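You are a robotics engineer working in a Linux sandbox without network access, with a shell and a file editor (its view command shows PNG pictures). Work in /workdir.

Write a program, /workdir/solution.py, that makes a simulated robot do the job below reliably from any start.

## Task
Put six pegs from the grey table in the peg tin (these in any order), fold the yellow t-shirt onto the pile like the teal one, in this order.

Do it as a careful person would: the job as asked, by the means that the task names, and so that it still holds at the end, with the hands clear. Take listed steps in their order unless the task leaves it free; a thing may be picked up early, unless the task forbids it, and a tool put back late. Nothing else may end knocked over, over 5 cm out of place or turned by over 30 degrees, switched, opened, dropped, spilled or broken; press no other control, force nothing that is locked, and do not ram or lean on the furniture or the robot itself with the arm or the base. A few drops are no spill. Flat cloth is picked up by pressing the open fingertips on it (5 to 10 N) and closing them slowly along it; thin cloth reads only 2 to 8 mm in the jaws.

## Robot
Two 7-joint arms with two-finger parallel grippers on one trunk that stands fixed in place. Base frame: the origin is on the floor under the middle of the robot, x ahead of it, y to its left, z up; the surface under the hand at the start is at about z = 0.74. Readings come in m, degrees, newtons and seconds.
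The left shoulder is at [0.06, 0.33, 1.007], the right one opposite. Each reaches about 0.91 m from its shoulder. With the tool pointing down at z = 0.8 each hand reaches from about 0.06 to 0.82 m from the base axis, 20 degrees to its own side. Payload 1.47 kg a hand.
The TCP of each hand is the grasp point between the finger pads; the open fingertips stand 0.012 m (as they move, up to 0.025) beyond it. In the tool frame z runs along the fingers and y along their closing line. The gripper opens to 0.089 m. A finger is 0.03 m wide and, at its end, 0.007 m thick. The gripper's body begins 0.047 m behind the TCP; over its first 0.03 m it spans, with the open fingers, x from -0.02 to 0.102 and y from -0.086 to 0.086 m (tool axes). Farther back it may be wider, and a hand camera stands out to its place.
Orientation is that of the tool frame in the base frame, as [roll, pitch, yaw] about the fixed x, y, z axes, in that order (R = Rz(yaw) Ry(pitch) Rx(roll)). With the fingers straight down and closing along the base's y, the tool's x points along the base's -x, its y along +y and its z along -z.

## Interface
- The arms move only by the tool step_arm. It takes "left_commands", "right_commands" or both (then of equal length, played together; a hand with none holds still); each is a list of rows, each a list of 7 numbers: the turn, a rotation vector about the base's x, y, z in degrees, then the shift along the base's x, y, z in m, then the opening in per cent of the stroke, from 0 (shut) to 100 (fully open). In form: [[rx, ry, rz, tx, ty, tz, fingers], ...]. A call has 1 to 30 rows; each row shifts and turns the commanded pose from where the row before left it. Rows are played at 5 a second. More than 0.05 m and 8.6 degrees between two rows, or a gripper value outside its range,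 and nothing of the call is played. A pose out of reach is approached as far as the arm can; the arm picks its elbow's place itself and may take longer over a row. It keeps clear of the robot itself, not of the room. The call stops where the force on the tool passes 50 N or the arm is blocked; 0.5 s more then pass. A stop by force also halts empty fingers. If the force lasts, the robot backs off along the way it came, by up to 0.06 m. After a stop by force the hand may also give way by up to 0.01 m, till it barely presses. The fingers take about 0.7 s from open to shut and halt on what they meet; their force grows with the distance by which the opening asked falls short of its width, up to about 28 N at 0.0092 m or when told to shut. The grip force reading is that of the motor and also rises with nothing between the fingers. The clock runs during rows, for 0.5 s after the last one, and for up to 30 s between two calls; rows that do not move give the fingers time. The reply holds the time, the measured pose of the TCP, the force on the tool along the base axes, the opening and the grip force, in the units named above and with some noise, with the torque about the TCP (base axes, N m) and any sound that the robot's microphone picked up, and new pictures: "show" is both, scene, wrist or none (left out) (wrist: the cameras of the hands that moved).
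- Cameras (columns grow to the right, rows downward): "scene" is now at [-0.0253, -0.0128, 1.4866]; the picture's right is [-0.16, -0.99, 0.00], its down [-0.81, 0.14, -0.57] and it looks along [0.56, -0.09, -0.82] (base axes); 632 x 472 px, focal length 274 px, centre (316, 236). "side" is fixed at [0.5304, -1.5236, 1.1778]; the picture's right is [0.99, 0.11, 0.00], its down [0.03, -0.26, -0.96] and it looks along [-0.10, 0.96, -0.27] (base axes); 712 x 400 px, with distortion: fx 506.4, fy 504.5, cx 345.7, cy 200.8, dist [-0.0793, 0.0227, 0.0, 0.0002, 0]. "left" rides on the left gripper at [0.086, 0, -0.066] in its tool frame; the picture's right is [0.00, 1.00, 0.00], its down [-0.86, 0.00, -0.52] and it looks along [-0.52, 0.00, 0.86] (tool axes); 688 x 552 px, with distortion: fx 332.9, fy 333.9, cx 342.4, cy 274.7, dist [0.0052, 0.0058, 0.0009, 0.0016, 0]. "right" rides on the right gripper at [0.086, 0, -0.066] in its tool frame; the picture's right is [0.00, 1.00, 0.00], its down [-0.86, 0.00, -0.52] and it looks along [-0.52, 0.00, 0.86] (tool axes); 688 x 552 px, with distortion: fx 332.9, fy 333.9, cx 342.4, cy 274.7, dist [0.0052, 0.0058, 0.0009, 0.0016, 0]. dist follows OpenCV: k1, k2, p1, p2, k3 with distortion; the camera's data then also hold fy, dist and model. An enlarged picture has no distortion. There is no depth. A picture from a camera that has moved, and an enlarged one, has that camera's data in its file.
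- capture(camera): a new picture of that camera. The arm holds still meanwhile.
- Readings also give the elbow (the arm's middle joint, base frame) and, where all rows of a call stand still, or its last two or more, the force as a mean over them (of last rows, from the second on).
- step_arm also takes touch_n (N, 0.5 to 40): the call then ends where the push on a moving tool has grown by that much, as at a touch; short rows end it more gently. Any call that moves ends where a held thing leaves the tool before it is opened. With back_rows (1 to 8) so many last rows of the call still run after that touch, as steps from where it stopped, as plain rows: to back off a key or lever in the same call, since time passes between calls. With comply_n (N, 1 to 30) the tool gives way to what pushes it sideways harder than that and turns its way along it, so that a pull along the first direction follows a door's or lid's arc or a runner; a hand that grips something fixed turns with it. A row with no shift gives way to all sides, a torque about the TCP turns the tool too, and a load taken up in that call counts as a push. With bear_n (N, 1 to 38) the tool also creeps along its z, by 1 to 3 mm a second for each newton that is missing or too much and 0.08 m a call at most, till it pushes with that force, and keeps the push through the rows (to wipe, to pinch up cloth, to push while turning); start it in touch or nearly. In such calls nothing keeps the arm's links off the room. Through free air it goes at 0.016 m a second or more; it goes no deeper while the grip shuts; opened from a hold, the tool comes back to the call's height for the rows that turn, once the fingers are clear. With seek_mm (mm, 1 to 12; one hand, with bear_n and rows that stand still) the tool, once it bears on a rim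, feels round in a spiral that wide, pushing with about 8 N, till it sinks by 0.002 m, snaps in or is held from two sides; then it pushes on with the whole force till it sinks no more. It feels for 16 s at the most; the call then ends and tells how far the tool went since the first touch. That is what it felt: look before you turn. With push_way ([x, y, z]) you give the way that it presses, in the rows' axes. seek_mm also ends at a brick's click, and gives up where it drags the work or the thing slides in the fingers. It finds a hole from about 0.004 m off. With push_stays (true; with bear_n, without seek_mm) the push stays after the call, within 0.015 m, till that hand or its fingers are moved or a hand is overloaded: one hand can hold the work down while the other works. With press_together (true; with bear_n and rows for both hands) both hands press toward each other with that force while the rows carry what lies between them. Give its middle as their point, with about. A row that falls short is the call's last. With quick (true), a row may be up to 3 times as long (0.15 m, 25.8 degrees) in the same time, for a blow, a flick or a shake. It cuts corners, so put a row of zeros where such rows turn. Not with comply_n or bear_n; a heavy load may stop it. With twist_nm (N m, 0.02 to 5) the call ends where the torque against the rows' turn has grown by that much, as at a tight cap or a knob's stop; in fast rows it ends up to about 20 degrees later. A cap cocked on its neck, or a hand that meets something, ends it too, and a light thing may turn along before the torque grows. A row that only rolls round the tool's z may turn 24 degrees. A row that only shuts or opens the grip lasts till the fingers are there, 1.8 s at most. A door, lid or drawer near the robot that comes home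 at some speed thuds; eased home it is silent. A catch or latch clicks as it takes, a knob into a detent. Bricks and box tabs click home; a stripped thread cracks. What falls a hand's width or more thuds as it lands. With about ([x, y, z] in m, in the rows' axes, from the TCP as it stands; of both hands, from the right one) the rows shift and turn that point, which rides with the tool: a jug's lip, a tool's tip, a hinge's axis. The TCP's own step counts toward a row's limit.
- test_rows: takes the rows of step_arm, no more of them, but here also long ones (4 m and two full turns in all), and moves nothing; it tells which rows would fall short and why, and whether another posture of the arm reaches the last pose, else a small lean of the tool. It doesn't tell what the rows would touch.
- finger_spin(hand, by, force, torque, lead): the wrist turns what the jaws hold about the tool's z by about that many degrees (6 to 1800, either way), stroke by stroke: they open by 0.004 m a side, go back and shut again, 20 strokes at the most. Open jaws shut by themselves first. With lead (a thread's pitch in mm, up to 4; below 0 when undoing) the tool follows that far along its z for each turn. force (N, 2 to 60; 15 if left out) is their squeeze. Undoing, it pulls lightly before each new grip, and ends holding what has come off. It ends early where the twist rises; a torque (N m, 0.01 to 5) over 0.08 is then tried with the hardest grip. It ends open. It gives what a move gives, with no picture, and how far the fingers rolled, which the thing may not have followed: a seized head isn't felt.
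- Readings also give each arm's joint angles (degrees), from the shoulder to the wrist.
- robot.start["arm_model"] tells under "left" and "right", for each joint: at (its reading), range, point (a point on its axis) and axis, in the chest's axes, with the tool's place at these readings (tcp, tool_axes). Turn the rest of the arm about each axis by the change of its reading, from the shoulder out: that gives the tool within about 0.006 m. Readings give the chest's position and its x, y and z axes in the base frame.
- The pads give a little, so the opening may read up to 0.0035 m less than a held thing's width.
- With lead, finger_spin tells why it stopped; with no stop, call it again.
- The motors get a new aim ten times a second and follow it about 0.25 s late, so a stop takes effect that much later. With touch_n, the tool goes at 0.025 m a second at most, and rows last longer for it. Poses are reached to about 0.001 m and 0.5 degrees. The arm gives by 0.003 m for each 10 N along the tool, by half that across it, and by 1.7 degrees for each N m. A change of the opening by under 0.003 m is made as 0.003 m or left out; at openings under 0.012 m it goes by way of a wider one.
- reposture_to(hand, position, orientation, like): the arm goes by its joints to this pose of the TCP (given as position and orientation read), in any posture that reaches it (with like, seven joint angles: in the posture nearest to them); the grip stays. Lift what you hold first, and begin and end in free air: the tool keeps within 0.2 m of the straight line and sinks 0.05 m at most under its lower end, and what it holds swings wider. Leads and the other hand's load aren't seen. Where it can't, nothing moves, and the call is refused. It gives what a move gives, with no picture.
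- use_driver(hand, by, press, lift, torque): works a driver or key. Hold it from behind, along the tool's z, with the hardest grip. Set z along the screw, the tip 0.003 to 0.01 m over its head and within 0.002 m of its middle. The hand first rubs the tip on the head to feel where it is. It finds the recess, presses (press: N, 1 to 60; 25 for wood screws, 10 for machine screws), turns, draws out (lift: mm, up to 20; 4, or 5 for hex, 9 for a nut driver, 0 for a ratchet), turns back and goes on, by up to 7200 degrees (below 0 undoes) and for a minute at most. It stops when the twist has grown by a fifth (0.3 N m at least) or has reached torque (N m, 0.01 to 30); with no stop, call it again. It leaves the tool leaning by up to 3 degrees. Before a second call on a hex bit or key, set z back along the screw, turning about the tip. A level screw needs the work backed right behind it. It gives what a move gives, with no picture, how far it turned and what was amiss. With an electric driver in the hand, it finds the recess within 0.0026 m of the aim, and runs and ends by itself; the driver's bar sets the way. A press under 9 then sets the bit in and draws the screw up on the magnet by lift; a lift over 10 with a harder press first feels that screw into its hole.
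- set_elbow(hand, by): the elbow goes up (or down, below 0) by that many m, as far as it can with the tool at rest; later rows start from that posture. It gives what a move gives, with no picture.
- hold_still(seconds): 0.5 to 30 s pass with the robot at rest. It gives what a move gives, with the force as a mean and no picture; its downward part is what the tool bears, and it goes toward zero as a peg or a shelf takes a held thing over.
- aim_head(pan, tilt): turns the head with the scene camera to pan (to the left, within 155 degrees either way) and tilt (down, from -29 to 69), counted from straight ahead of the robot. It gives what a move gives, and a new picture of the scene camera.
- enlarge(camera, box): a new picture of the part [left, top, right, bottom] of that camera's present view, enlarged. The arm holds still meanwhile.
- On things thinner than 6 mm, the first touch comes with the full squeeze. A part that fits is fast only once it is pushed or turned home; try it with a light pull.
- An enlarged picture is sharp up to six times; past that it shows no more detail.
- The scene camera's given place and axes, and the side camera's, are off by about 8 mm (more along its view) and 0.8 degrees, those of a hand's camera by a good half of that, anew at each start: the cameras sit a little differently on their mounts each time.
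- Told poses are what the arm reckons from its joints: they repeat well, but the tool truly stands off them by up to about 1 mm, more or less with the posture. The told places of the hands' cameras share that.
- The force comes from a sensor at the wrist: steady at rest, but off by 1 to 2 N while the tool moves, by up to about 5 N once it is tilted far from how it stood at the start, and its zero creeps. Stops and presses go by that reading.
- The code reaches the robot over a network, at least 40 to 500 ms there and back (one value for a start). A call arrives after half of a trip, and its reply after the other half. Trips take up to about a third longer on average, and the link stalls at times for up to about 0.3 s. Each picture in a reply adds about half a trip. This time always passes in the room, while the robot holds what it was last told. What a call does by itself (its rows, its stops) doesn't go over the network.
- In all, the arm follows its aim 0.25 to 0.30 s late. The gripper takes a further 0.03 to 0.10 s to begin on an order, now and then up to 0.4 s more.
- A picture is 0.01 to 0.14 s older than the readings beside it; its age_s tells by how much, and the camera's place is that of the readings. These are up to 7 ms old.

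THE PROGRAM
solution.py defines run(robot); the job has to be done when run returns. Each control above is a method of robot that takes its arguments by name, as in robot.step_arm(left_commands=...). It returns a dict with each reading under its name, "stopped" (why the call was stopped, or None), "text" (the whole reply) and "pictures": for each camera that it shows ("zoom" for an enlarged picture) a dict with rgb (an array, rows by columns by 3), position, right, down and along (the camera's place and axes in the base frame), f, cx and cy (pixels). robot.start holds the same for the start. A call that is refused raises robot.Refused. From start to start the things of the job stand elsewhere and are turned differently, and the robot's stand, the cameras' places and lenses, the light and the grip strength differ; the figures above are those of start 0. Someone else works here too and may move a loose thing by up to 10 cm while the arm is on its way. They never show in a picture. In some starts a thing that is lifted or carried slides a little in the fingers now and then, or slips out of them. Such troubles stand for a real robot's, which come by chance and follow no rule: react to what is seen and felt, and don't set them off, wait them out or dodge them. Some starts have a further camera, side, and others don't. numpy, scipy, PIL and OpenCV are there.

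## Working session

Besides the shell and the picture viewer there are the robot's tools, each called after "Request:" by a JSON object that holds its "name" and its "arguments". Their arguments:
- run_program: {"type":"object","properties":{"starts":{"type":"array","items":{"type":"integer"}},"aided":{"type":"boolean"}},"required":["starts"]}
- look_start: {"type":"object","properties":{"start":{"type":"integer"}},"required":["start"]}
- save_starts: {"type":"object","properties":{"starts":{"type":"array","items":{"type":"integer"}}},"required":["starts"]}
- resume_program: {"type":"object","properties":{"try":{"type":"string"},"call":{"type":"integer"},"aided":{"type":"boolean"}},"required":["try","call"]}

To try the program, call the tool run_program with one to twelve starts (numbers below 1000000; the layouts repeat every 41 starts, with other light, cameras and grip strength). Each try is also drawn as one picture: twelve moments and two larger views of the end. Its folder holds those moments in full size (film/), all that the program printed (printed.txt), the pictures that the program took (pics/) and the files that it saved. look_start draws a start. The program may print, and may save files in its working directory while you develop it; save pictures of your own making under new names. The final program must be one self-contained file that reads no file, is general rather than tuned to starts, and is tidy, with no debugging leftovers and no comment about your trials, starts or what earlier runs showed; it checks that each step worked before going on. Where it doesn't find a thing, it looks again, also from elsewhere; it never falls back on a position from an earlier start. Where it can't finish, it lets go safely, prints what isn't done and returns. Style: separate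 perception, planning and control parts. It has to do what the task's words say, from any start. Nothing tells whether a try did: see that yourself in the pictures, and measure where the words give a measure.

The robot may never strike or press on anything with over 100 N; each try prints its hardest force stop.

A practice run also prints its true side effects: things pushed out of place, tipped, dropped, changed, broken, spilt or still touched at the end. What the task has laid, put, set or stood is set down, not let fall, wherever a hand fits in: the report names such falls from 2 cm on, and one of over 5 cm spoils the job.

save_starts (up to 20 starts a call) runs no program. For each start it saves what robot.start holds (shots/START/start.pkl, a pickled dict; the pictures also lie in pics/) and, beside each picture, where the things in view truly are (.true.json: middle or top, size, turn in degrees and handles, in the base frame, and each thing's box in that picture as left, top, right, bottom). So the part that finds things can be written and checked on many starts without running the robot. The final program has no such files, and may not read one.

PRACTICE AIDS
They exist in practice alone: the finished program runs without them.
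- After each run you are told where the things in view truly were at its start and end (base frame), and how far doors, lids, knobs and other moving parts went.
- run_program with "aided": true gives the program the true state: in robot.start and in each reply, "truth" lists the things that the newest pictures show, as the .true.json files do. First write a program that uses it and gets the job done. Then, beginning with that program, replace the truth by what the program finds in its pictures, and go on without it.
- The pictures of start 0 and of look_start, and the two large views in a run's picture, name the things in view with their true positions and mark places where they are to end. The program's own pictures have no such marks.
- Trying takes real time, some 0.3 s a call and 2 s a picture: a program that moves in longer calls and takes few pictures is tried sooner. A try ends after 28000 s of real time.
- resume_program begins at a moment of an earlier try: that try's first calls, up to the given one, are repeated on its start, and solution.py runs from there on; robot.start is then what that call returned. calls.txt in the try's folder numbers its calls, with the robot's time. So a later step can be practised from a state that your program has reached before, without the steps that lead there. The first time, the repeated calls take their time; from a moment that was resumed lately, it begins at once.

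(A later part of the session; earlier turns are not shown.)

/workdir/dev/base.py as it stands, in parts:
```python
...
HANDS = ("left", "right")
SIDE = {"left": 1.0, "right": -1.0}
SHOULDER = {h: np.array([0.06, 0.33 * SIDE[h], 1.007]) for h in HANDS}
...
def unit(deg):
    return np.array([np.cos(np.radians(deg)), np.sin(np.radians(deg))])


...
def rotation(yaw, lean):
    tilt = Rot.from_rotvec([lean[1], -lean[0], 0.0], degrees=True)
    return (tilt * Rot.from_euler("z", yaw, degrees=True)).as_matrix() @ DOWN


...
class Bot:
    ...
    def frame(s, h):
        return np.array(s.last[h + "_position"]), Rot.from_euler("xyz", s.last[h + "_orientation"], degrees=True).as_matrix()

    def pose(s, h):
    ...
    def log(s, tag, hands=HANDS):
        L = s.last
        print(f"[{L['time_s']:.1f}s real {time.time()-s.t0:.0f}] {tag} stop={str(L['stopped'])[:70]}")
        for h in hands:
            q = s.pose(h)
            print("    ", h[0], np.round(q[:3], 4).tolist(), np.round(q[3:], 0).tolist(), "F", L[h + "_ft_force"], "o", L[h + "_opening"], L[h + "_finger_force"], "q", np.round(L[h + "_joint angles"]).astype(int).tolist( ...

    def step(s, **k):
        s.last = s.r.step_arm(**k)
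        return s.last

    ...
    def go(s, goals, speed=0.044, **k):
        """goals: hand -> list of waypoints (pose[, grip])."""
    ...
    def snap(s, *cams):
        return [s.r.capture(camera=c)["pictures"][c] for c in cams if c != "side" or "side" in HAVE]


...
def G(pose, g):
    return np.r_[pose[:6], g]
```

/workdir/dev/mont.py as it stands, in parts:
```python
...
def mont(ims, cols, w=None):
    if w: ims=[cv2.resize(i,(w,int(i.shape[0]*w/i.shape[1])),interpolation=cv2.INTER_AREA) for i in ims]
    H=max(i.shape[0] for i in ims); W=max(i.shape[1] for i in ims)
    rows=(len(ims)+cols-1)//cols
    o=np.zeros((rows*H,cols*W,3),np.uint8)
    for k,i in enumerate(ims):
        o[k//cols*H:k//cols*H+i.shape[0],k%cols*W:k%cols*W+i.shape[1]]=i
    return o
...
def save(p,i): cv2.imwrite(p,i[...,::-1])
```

View /workdir/dev/m0.png

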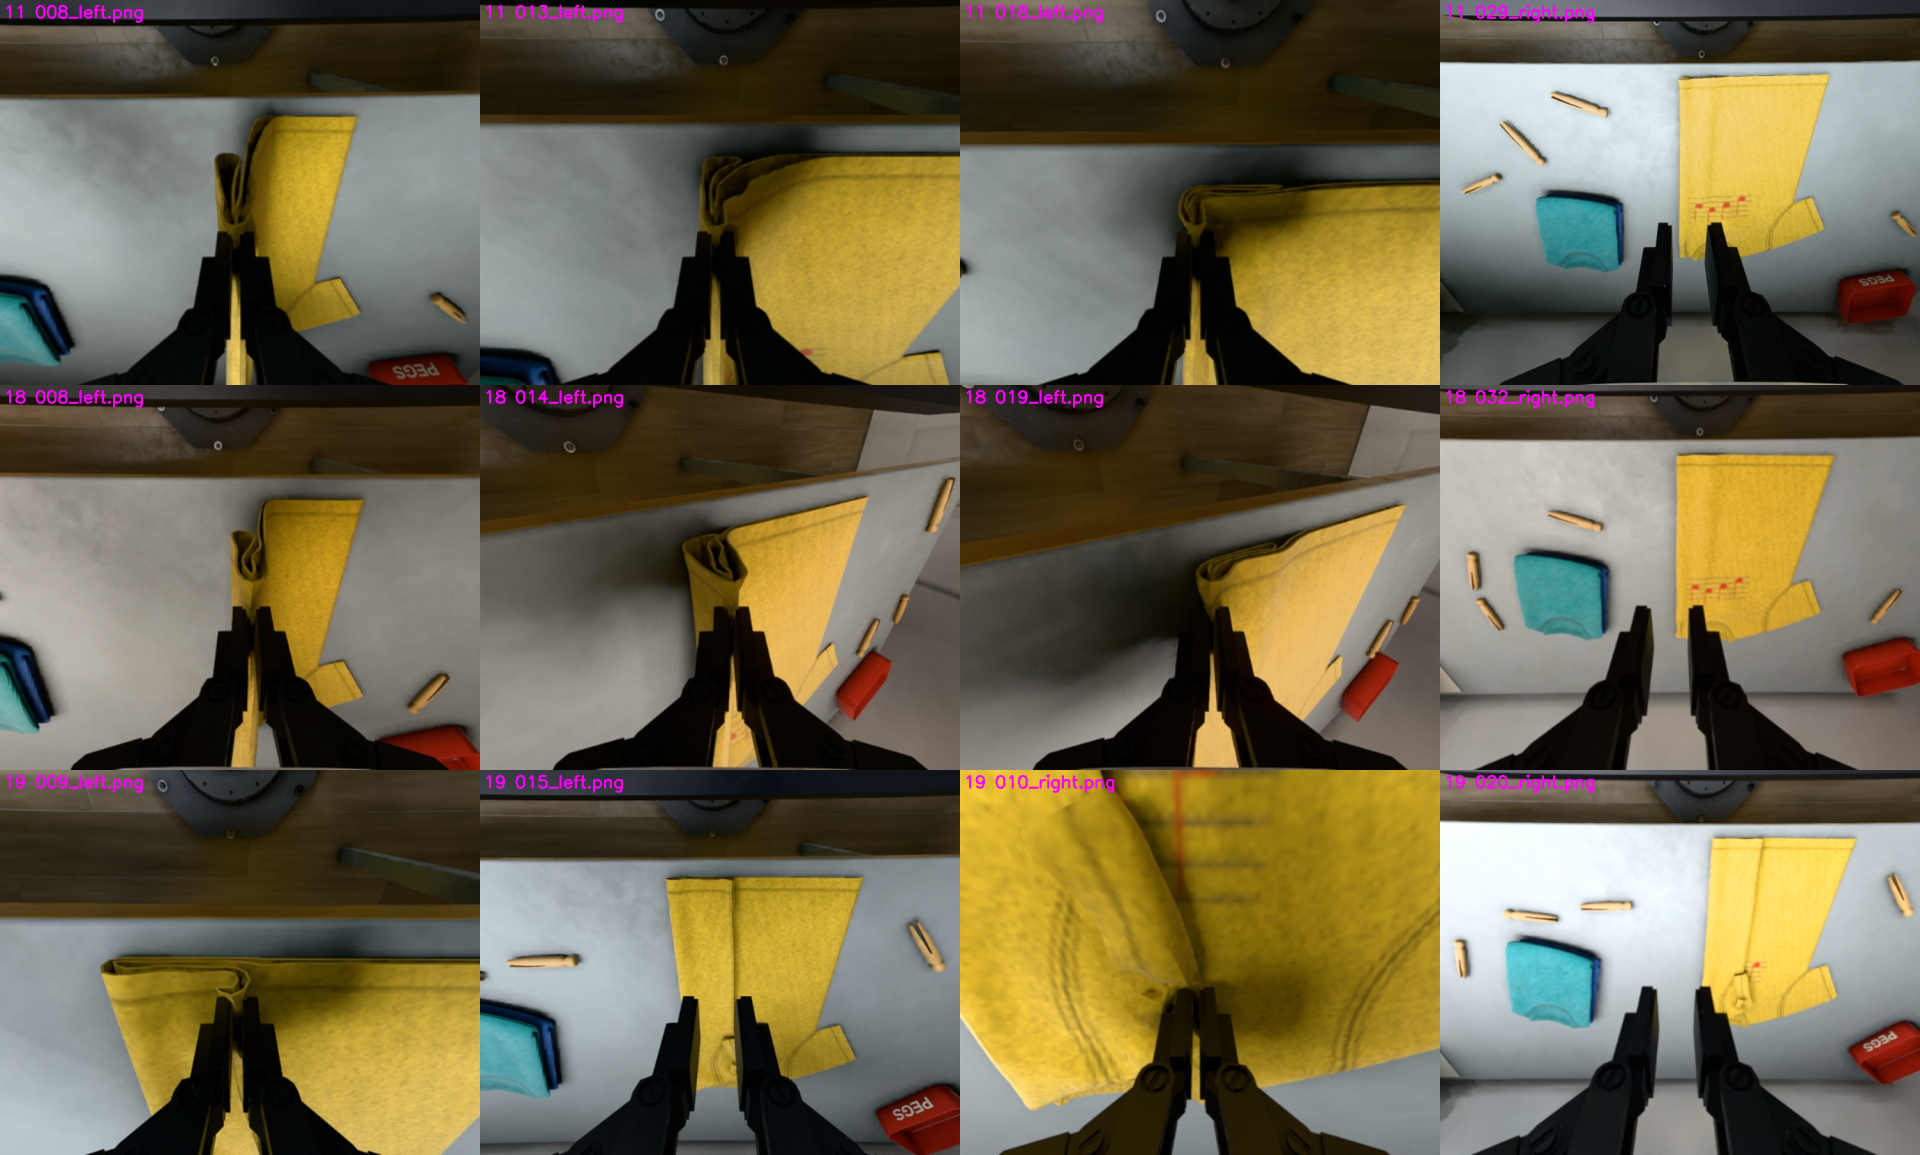

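Request:
{"name": "save_starts", "arguments": {"starts": [53,58,61,63,64,65,66,69,78,79,80,90,94,105,119,120,104,102,135,146]}}

```text
shots/53: start.pkl, pics/000_scene.true.json, pics/000_right.true.json, pics/000_left.true.json, pics/000_side.true.json
shots/58: start.pkl, pics/000_scene.true.json, pics/000_right.true.json, pics/000_left.true.json, pics/000_side.true.json
shots/61: start.pkl, pics/000_scene.true.json, pics/000_right.true.json, pics/000_left.true.json, pics/000_side.true.json
shots/63: start.pkl, pics/000_scene.true.json, pics/000_right.true.json, pics/000_left.true.json, pics/000_side.true.json
shots/64: start.pkl, pics/000_scene.true.json, pics/000_right.true.json, pics/000_left.true.json, pics/000_side.true.json
shots/65: start.pkl, pics/000_scene.true.json, pics/000_right.true.json, pics/000_left.true.json, pics/000_side.true.json
shots/66: start.pkl, pics/000_scene.true.json, pics/000_right.true.json, pics/000_left.true.json, pics/000_side.true.json
shots/69: start.pkl, pics/000_scene.true.json, pics/000_right.true.json, pics/000_left.true.json, pics/000_side.true.json
shots/78: start.pkl, pics/000_scene.true.json, pics/000_right.true.json, pics/000_left.true.json, pics/000_side.true.json
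shots/79: start.pkl, pics/000_scene.true.json, pics/000_right.true.json, pics/000_left.true.json, pics/000_side.true.json
shots/80: start.pkl, pics/000_scene.true.json, pics/000_right.true.json, pics/000_left.true.json, pics/000_side.true.json
shots/90: start.pkl, pics/000_scene.true.json, pics/000_right.true.json, pics/000_left.true.json, pics/000_side.true.json
shots/94: start.pkl, pics/000_scene.true.json, pics/000_right.true.json, pics/000_left.true.json, pics/000_side.true.json
shots/105: start.pkl, pics/000_scene.true.json, pics/000_right.true.json, pics/000_left.true.json, pics/000_side.true.json
shots/119: start.pkl, pics/000_scene.true.json, pics/000_right.true.json, pics/000_left.true.json, pics/000_side.true.json
shots/120: start.pkl, pics/000_scene.true.json, pics/000_right.true.json, pics/000_left.true.json, pics/000_side.true.json
shots/104: start.pkl, pics/000_scene.true.json, pics/000_right.true.json, pics/000_left.true.json, pics/000_side.true.json
shots/102: start.pkl, pics/000_scene.true.json, pics/000_right.true.json, pics/000_left.true.json, pics/000_side.true.json
shots/135: start.pkl, pics/000_scene.true.json, pics/000_right.true.json, pics/000_left.true.json, pics/000_side.true.json
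shots/146: start.pkl, pics/000_scene.true.json, pics/000_right.true.json, pics/000_left.true.json, pics/000_side.true.json
```

```bash
cd /workdir; cat > dev/lay.py <<'E'
import json,glob,os,numpy as np
L={}
for d in sorted(os.listdir('/workdir/shots'),key=int):
    s=int(d); T=L.setdefault(s%41,{})
    for f in glob.glob(f'/workdir/shots/{s}/pics/*.true.json'):
        pegs=[]
        for t in json.load(open(f))['things']:
            if t['name']=='peg': pegs.append(t['centre'][:2]+[t['yaw']])
            elif t['name']=='peg tin': T['tin']=(t.get('top') or t['centre'])[:2]+[t['yaw']]
            elif 'teal' in t['name']: T['teal']=t['centre'][:2]+[t['yaw']+90]
            elif 'yellow' in t['name']:
                T['shirt']=t['centre'][:2]+[round(float(np.degrees(np.arctan2(t['neck'][1]-t['centre'][1],t['neck'][0]-t['centre'][0]))),1)]
        if len(pegs)==6: T['pegs']=pegs
json.dump(L,open('/workdir/dev/layouts.json','w'))
if __name__=='__main__':
  out=[]
  for k,T in sorted(L.items()):
    if 'teal' not in T: print(k,'no teal',T['shirt']); continue
    x,y,a=T['teal']; c,s=np.cos(np.radians(a)),np.sin(np.radians(a))
    pt=lambda u,v: np.array([x+c*u-s*v,y+s*u+c*v])
    out.append((round(np.linalg.norm(pt(-.1145,.07)-[.06,.33]),3),k,T['teal'],round(np.linalg.norm(np.array(T['tin'][:2])-[.06,.33]),3) if 'tin' in T else None))
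  print('; '.join(f'{o[1]}:{o[0]} {o[2]} tin {o[3]}' for o in sorted(out)))
E
python3 dev/lay.py
```

```text
17 no teal [0.576, -0.055, 0.0]
20 no teal [0.676, 0.045, 0.0]
22 no teal [0.676, 0.095, 0.0]
38 no teal [0.652, -0.039, -1.1]
21:0.629 [0.523, -0.259, 4.0] tin 0.711; 18:0.704 [0.537, -0.354, -11.0] tin 0.718; 40:0.715 [0.51, -0.367, 3.0] tin 0.52; 11:0.719 [0.587, -0.336, -8.0] tin 0.758; 19:0.73 [0.547, -0.381, -15.0] tin None; 29:0.732 [0.609, -0.339, -12.0] tin 0.705; 32:0.746 [0.561, -0.387, -8.0] tin 0.748; 34:0.746 [0.61, -0.345, 1.0] tin 0.528; 31:0.748 [0.585, -0.313, 29.0] tin 0.607; 33:0.749 [0.617, -0.339, 4.0] tin 0.591; 39:0.754 [0.667, -0.308, 3.0] tin 0.738; 24:0.757 [0.619, -0.345, 6.0] tin 0.698; 35:0.763 [0.695, -0.298, 0.0] tin 0.639; 5:0.764 [0.585, -0.385, -1.0] tin 0.522; 16:0.768 [0.589, -0.397, -11.0] tin None; 2:0.771 [0.697, -0.297, 9.0] tin 0.724; 6:0.775 [0.723, -0.29, -5.0] tin 0.587; 1:0.777 [0.659, -0.348, 0.0] tin 0.822; 9:0.804 [0.629, -0.416, -18.0] tin 0.7; 10:0.814 [0.656, -0.393, 3.0] tin None; 13:0.817 [0.69, -0.379, -7.0] tin 0.472; 15:0.817 [0.694, -0.32, 30.0] tin None; 3:0.821 [0.625, -0.407, 13.0] tin 0.783; 4:0.831 [0.624, -0.449, -10.0] tin 0.775; 14:0.839 [0.691, -0.402, -1.0] tin 0.66; 37:0.851 [0.696, -0.422, -18.0] tin 0.876; 25:0.875 [0.649, -0.462, 9.0] tin 0.596; 36:0.88 [0.638, -0.457, 19.0] tin 0.714; 7:0.883 [0.655, -0.491, -10.0] tin 0.481; 0:0.888 [0.692, -0.46, 1.0] tin 0.747; 8:0.91 [0.669, -0.502, 2.0] tin 0.573; 30:0.91 [0.679, -0.493, 3.0] tin 0.793; 26:0.915 [0.751, -0.451, 0.0] tin 0.71; 23:0.916 [0.733, -0.466, 0.0] tin 0.822; 27:0.917 [0.698, -0.474, 13.0] tin 0.62; 28:0.925 [0.562, -0.536, 24.0] tin 0.503; 12:1.028 [0.817, -0.513, 20.0] tin 0.677
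```

```bash
cd /workdir; cat > dev/cam.py <<'E'
import numpy as np, cv2, json, pickle
class Cam:
    def __init__(s,p):
        s.rgb=p['rgb']; s.c=np.array(p['position'],float)
        s.R=np.array([p['right'],p['down'],p['along']],float)
        u,_,vt=np.linalg.svd(s.R); s.R=u@vt
        s.K=np.array([[p['f'],0,p['cx']],[0,p.get('fy',p['f']),p['cy']],[0,0,1]],float)
        s.dist=np.array(p.get('dist',[0]*5),float)
    def project(s,P):
        P=np.asarray(P,float); q=(P-s.c)@s.R.T
        z=np.maximum(q[...,2],1e-3); x=q[...,0]/z; y=q[...,1]/z
        k1,k2,p1,p2,k3=s.dist; r=np.minimum(x*x+y*y,4); g=1+r*(k1+r*(k2+r*k3))
        xd=x*g+2*p1*x*y+p2*(r+2*x*x); yd=y*g+p1*(r+2*y*y)+2*p2*x*y
        return np.stack([xd*s.K[0,0]+s.K[0,2],yd*s.K[1,1]+s.K[1,2]],-1)
    def top(s,x0,x1,y0,y1,z,res=0.001):
        X,Y=np.meshgrid(np.arange(x1,x0,-res),np.arange(y1,y0,-res),indexing='ij')
        uv=s.project(np.stack([X,Y,np.full_like(X,z)],-1)).astype(np.float32)
        return cv2.remap(s.rgb,uv[...,0],uv[...,1],cv2.INTER_LINEAR)
def load(f):
    f=f[:-4] if f.endswith('.png') else f
    p=json.load(open(f+'.json')); p['rgb']=np.ascontiguousarray(cv2.imread(f+'.png')[...,::-1]); return p
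def grid(i,x1,y1,res,step=0.05):
    i=i.copy()
    for x in np.arange(np.floor(x1/step)*step,x1-i.shape[0]*res,-step):
        r=int(round((x1-x)/res)); i[r:r+1,::4]=(255,0,255); cv2.putText(i,f'{x:.2f}',(0,r),0,0.4,(255,255,255),1)
    for y in np.arange(np.floor(y1/step)*step,y1-i.shape[1]*res,-step):
        c=int(round((y1-y)/res)); i[::4,c:c+1]=(255,0,255); cv2.putText(i,f'{y:.2f}',(c,10),0,0.4,(255,255,255),1)
    return i
E
python3 - <<'E'
import sys; sys.path.insert(0,'dev')
from cam import *; from mont import *
a=grid(Cam(load('shots/7/pics/000_scene')).top(0.25,0.8,-0.4,0.2,0.742),0.8,0.2,0.001)
b=grid(Cam(load('runs/006_start18/pics/032_right')).top(0.2,0.75,-0.5,0.1,0.78),0.75,0.1,0.001)
c=grid(Cam(load('runs/006_start11/pics/029_right')).top(0.2,0.75,-0.3,0.3,0.744),0.75,0.3,0.001)
save('dev/m0.png',mont([a,b,c],3))
E
```

```text
(no output)
```

View /workdir/dev/m0.png

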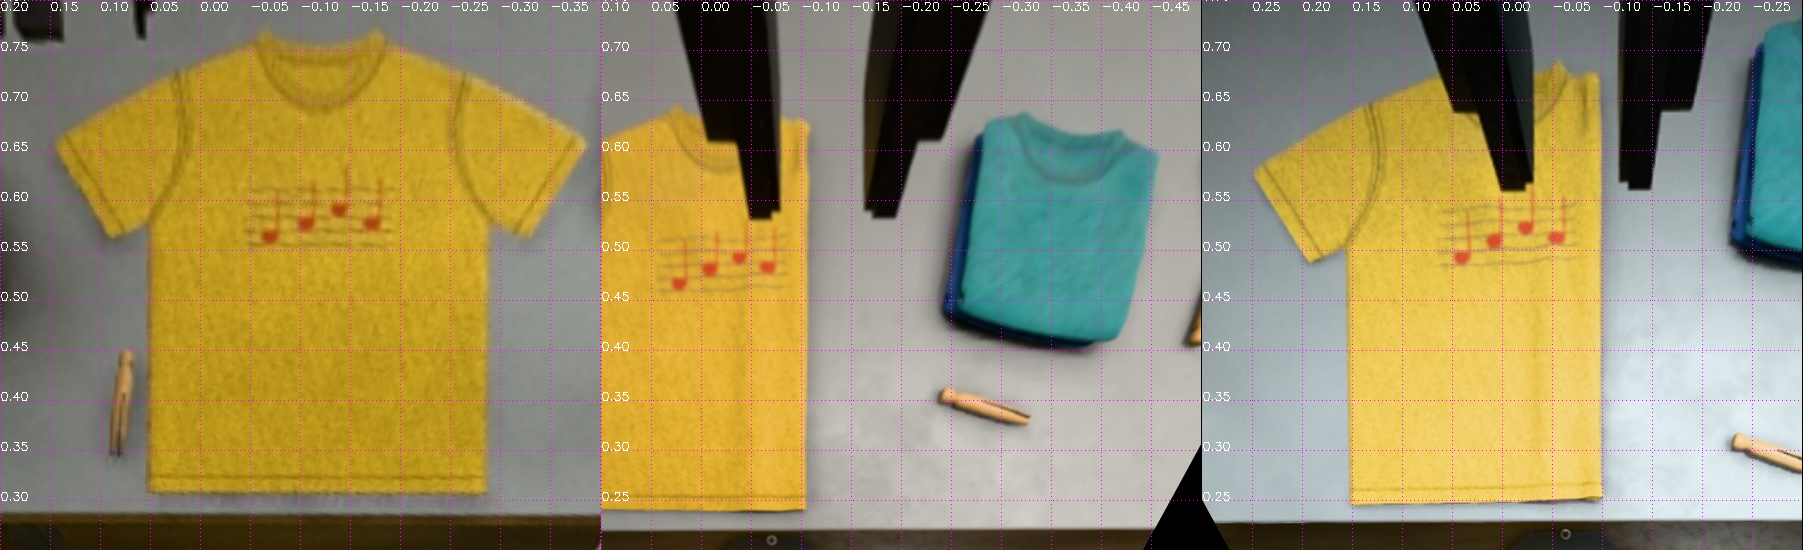

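```bash
cd /workdir; cat >> dev/base.py <<'E'


def stretch(hand, pose):
    z = rotation(0, pose[4:6])[:, 2]
    d = pose[:3] - 0.2715 * z - SHOULDER[hand]
    along = d @ z
    return np.hypot(along, np.linalg.norm(d - along * z) - 0.076)


def leaned(hand, pose, way=None, limit=0.63, most=70):
    way = pose[:2] - SHOULDER[hand][:2] if way is None else np.array(way, float)
    way = way / np.linalg.norm(way)
    best = None
    for a in range(0, most + 1, 2):
        q = pose.copy()
        q[4:6] += way * a
        if stretch(hand, q) <= limit:
            return q
        if best is None or stretch(hand, q) < stretch(hand, best):
            best = q
    return best
E
cat > dev/ids.py <<'E'
import pickle,os,sys
def table(starts):
    T={}
    for s in starts:
        d=pickle.load(open(f'/workdir/shots/{s}/start.pkl','rb'))
        T[(d['pictures']['scene']['f'],*d['head pan, tilt'])]=s
    return "\nIDS = "+repr(T)+"\ndef which(robot):\n    d = robot.start\n    return IDS.get((d['pictures']['scene']['f'], *d['head pan, tilt']))\n"
if __name__=='__main__': print(table([int(a) for a in sys.argv[1:]]))
E
cat > dev/e3.py <<'E'
UP = np.array([0, 0, 1.0, 0, 0, 0])


def truth(b, name):
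    r = b.r.capture(camera="scene")
    T = r["truth"]
    T = T["things"] if isinstance(T, dict) else T
    for t in T:
        if t["name"] == name:
            return t


def pinch(b, spots, width=40, quick=True, press=7):
    b.go({h: [G(p + 0.06 * UP, width)] for h, p in spots.items()})
    b.go({h: [p + 0.012 * UP, p + 0.002 * UP] for h, p in spots.items()})
    b.log("at", list(spots))
    seq = [width, width, width * .75, width * .5, width * .25, 0, 0, 0]
    e = 2e-4 if quick else 0
    b.step(**{h + "_commands": [[0, 0, 0, e * (-1) ** i, 0, 0, float(g)] for i, g in enumerate(seq)] for h in spots}, bear_n=press)
    for h in spots:
        b.grip[h] = 0.0
    b.log("pinch", list(spots))


def under(b, spots, out, drag=0.02):
    pinch(b, spots)
    def way(u, z):
        return {h: leaned(h, P(p[:2] + out * u, z, p[3]), (1, 0)) for h, p in spots.items()}
    w = [way(-0.02, 0.04), way(-0.11, 0.16), way(-0.06, 0.11), way(-0.025, 0.05), way(drag - 0.015, 0.02), way(drag, 0.012)]
    b.go({h: [x[h] for x in w] for h in spots}, speed=[0.044, 0.044, 0.036, 0.036, 0.025, 0.02])
    b.log("down")
    w = [way(drag + 0.001, 0.012), way(drag + 0.002, 0.013), way(drag + 0.003, 0.014), way(drag + 0.02, 0.05)]
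    b.go({h: [G(x[h], 25) for x in w] for h in spots})


def run(robot):
    b = Bot(robot)
    s = which(robot)
    V = {11: ("H1", 1), 18: ("H1", 0), 19: ("H2", 0), 24: ("H3", 1), 29: ("H2", 1), 40: ("H1", 2), 32: ("H3", 0), 16: ("H2", 2)}[s]
    pile = np.array({11: [0.587, -0.336, -8], 18: [0.537, -0.354, -11], 19: [0.547, -0.381, -15], 24: [0.619, -0.345, 6], 29: [0.609, -0.339, -12], 40: [0.51, -0.367, 3], 32: [0.561, -0.387, -8], 16: [0.589, -0.397, -11]}[s])
    print("wall", time.time(), s, V)
    c = np.array(truth(b, "yellow t-shirt")["own_corners"])[:, :2]
    xh, yc = c[:2].mean(0)
    W = 0.186
    L, Rr = b.pose("left"), b.pose("right")
    b.go({"left": P((xh + 0.06, yc + 0.05), 0.2, -180), "right": leaned("right", P((xh + 0.36, yc - 0.2), 0.2, 0))})
    under(b, {"left": P((xh + 0.035, yc - W / 2), 0, -180), "right": leaned("right", P((xh + 0.39, yc - W / 2), 0, 0), (1, 0))}, np.array([0, -1.0]))
    t = truth(b, "yellow t-shirt")
    print(t)
    y2 = t["own_corners"][0][1] - (0.1665 - W / 2)
    under(b, {"left": P((xh + 0.035, y2), 0, -180), "right": leaned("right", P((xh + 0.39, y2), 0, 0), (1, 0))}, np.array([0, 1.0]), 0.0)
    b.go({"left": P((xh + 0.1, y2 + 0.1), 0.22, -180), "right": P((xh + 0.3, y2 - 0.15), 0.22, 0)})
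    t = truth(b, "yellow t-shirt")
    print(t)
    b.snap("left")
    b.log("strip")
    ym = t["neck"][1]
    xm = xh + 0.22
    a, l = unit(pile[2]), unit(pile[2] + 90)
    near = pile[:2] - a * 0.1145

    def lay(hands, off, base, a, l, z0, dy):
        pts = [(0.24, 0.27), (0.235, 0.215), (0.16, 0.14), (0.075, 0.06), (0.035, 0.02), (0.018, 0.012)]
        w = [{h: leaned(h, P(base + a * u + l * off[h], z0 + z, yaw[h] + dy, -l * np.sign(off[h]) * 8), None if len(hands) > 1 else a) for h in hands} for u, z in pts]
        b.go({h: [w[0][h]] for h in hands})
        b.log("over", hands)
        b.snap("scene", "side")
        b.go({h: [x[h] for x in w[1:]] for h in hands}, speed=[0.03, 0.036, 0.036, 0.025, 0.02])
        b.log("down", hands)
        b.snap("right")
        e = w[-1]
        b.go({h: [G(e[h] + 0.001 * UP, 25), G(e[h] + 0.002 * UP, 25), G(e[h] + 0.003 * UP, 25), G(e[h] + 0.04 * UP - np.r_[a * 0.02, 0, 0, 0, 0], 25)] for h in hands})

    X, Y = np.array([1.0, 0]), np.array([0, 1.0])
    yaw = {"left": -270, "right": -90}
    yaw["left"] = 90
    peel = [0.0, 0.12, 0.0][V[1]]
    if V[0] in ("H1", "H3"):
        off = {"left": 0.062, "right": -0.062}
        b.go({"left": P((xm, ym + 0.2), 0.2, 90), "right": P((xm, ym - 0.2), 0.2, -90)})
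        spots = {h: P((xm, ym + off[h]), 0, yaw[h], (0, -8 * SIDE[h])) for h in HANDS}
        pinch(b, spots)
        b.go({h: [p + [0, 0, 0.04, 0, 0, 0], leaned(h, p + [peel, 0, 0.26, 0, 0, 0])] for h, p in spots.items()})
        b.log("hang")
        if V[0] == "H3":
            lay(HANDS, off, near, a, l, 0.044, pile[2])
            b.go({"left": P((0.4, 0.2), 0.3, 90), "right": P(pile[:2] + [0, -0.02], 0.25, -90)})
        else:
            base = np.array([xh + 0.08, ym])
            lay(HANDS, off, base, X, Y, 0.0, 0)
            b.go({"left": P((0.4, 0.4), 0.3, 90), "right": P(base + [0.1, -0.02], 0.2, -90)})
            b.snap("right")
            t = truth(b, "yellow t-shirt")
            print(t)
            inset = 0.02 if V[1] < 2 else 0.012
            p = P((t["neck"][0] - 0.214 + inset, t["neck"][1]), 0.002, -90)
            pinch(b, {"right": p}, 45)
            b.go({"right": [p + [0.01, 0, 0.04, 0, 0, 0], leaned("right", p + [0.15, 0, 0.26, 0, 0, 0])]})
            b.log("hang", ["right"])
            lay(["right"], {"right": 0}, near, a, l, 0.044, pile[2])
            b.go({"right": P(pile[:2] + [0, -0.02], 0.25, -90)})
    else:
        b.go({"left": P((0.4, 0.35), 0.3, -120), "right": P((xm, ym - 0.05), 0.15, -90)})
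        p = P((xm, ym), 0, -90)
        pinch(b, {"right": p}, 40 if V[1] < 2 else 70)
        b.go({"right": [p + [0, 0, 0.04, 0, 0, 0], leaned("right", p + [peel, 0, 0.26, 0, 0, 0])]})
        b.log("hang", ["right"])
        lay(["right"], {"right": 0}, near, a, l, 0.044, pile[2])
        b.go({"right": P(pile[:2] + [0, -0.02], 0.25, -90)})
    b.snap("right", "scene")
    print(truth(b, "yellow t-shirt"))
    b.log("end")
    print("wall", time.time())
E
(cat dev/base.py; python3 dev/ids.py 11 18 19 24 29 40 32 16; cat dev/e3.py) > solution.py
cat > dev/mock.py <<'E'
# kinematic stand-in for syntax checks of experiments
import pickle,json,sys,numpy as np,importlib.util
from scipy.spatial.transform import Rotation as Rot
class Mock:
    class Refused(Exception): pass
    def __init__(s,n):
        s.start=pickle.load(open(f'/workdir/shots/{n}/start.pkl','rb')); s.st=dict(s.start)
        s.T=json.load(open(f'/workdir/shots/{n}/pics/000_scene.true.json'))['things']; s.st['truth']=s.T
        s.start['truth']=s.T
    def step_arm(s,**k):
        s.st=dict(s.st); n=0
        for h,sg in (('left',1),('right',-1)):
            rows=k.get(h+'_commands')
            if not rows: continue
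            assert len(rows)<=30; n=len(rows)
            p=np.array(s.st[h+'_position']); R=Rot.from_euler('xyz',s.st[h+'_orientation'],degrees=True); q=list(s.st[h+'_joint angles'])
            for r in rows:
                assert np.linalg.norm(r[:3])<=8.6 and np.linalg.norm(r[3:6])<=0.05 and 0<=r[6]<=100,(h,r)
                az=np.degrees(np.arctan2(p[1]-.33*sg,p[0]-.06)); p=p+r[3:6]; R=Rot.from_rotvec(r[:3],degrees=True)*R
                q[6]+=sg*(r[2]-(np.degrees(np.arctan2(p[1]-.33*sg,p[0]-.06))-az))
                z=R.as_matrix()[:,2]; d=p-0.247*z-[.06,.33*sg,1.007]; al=d@z; st=np.hypot(al,np.linalg.norm(d-al*z)-.076)
                if st>0.645 or abs(q[6])>175: print('   !! reach',h,p.round(3),round(st,3),round(q[6]))
            s.st[h+'_position']=p.round(4).tolist(); s.st[h+'_orientation']=R.as_euler('xyz',degrees=True).tolist(); s.st[h+'_joint angles']=q
        s.st['time_s']+=n*0.2+0.7
        return s.st
    def capture(s,camera): return s.st
    def __getattr__(s,n): return lambda **k: s.st
if __name__=='__main__':
    sp=importlib.util.spec_from_file_location('sol','/workdir/solution.py'); m=importlib.util.module_from_spec(sp); sp.loader.exec_module(m)
    for n in sys.argv[1:]: m.run(Mock(int(n)))
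E
python3 dev/mock.py 11 18 19 24 29 40 32 16 | grep -E '!!|end|wall .* \(' | cut -c1-120 | uniq | head -40
```

```text
wall 1798117665.8738217 11 ('H1', 1)
[67.4s real 0] end stop=None
wall 1798117665.9231262 18 ('H1', 0)
[67.6s real 0] end stop=None
wall 1798117665.9729605 19 ('H2', 0)
[46.7s real 0] end stop=None
wall 1798117666.0074127 24 ('H3', 1)
   !! reach left [ 0.543 -0.282  0.84 ] 0.622 175
   !! reach left [ 0.53  -0.284  0.827] 0.623 176
   !! reach left [ 0.514 -0.287  0.819] 0.622 177
   !! reach left [ 0.514 -0.287  0.82 ] 0.622 177
   !! reach left [ 0.514 -0.287  0.821] 0.622 177
   !! reach left [ 0.514 -0.287  0.822] 0.622 177
   !! reach left [ 0.494 -0.289  0.859] 0.615 178
   !! reach left [ 0.487 -0.251  0.875] 0.588 176
[53.6s real 0] end stop=None
wall 1798117666.0584385 29 ('H2', 1)
[46.5s real 0] end stop=None
wall 1798117666.09411 40 ('H1', 2)
[67.6s real 0] end stop=None
wall 1798117666.1429203 32 ('H3', 0)
[54.0s real 0] end stop=None
wall 1798117666.198846 16 ('H2', 2)
[46.5s real 0] end stop=None
```

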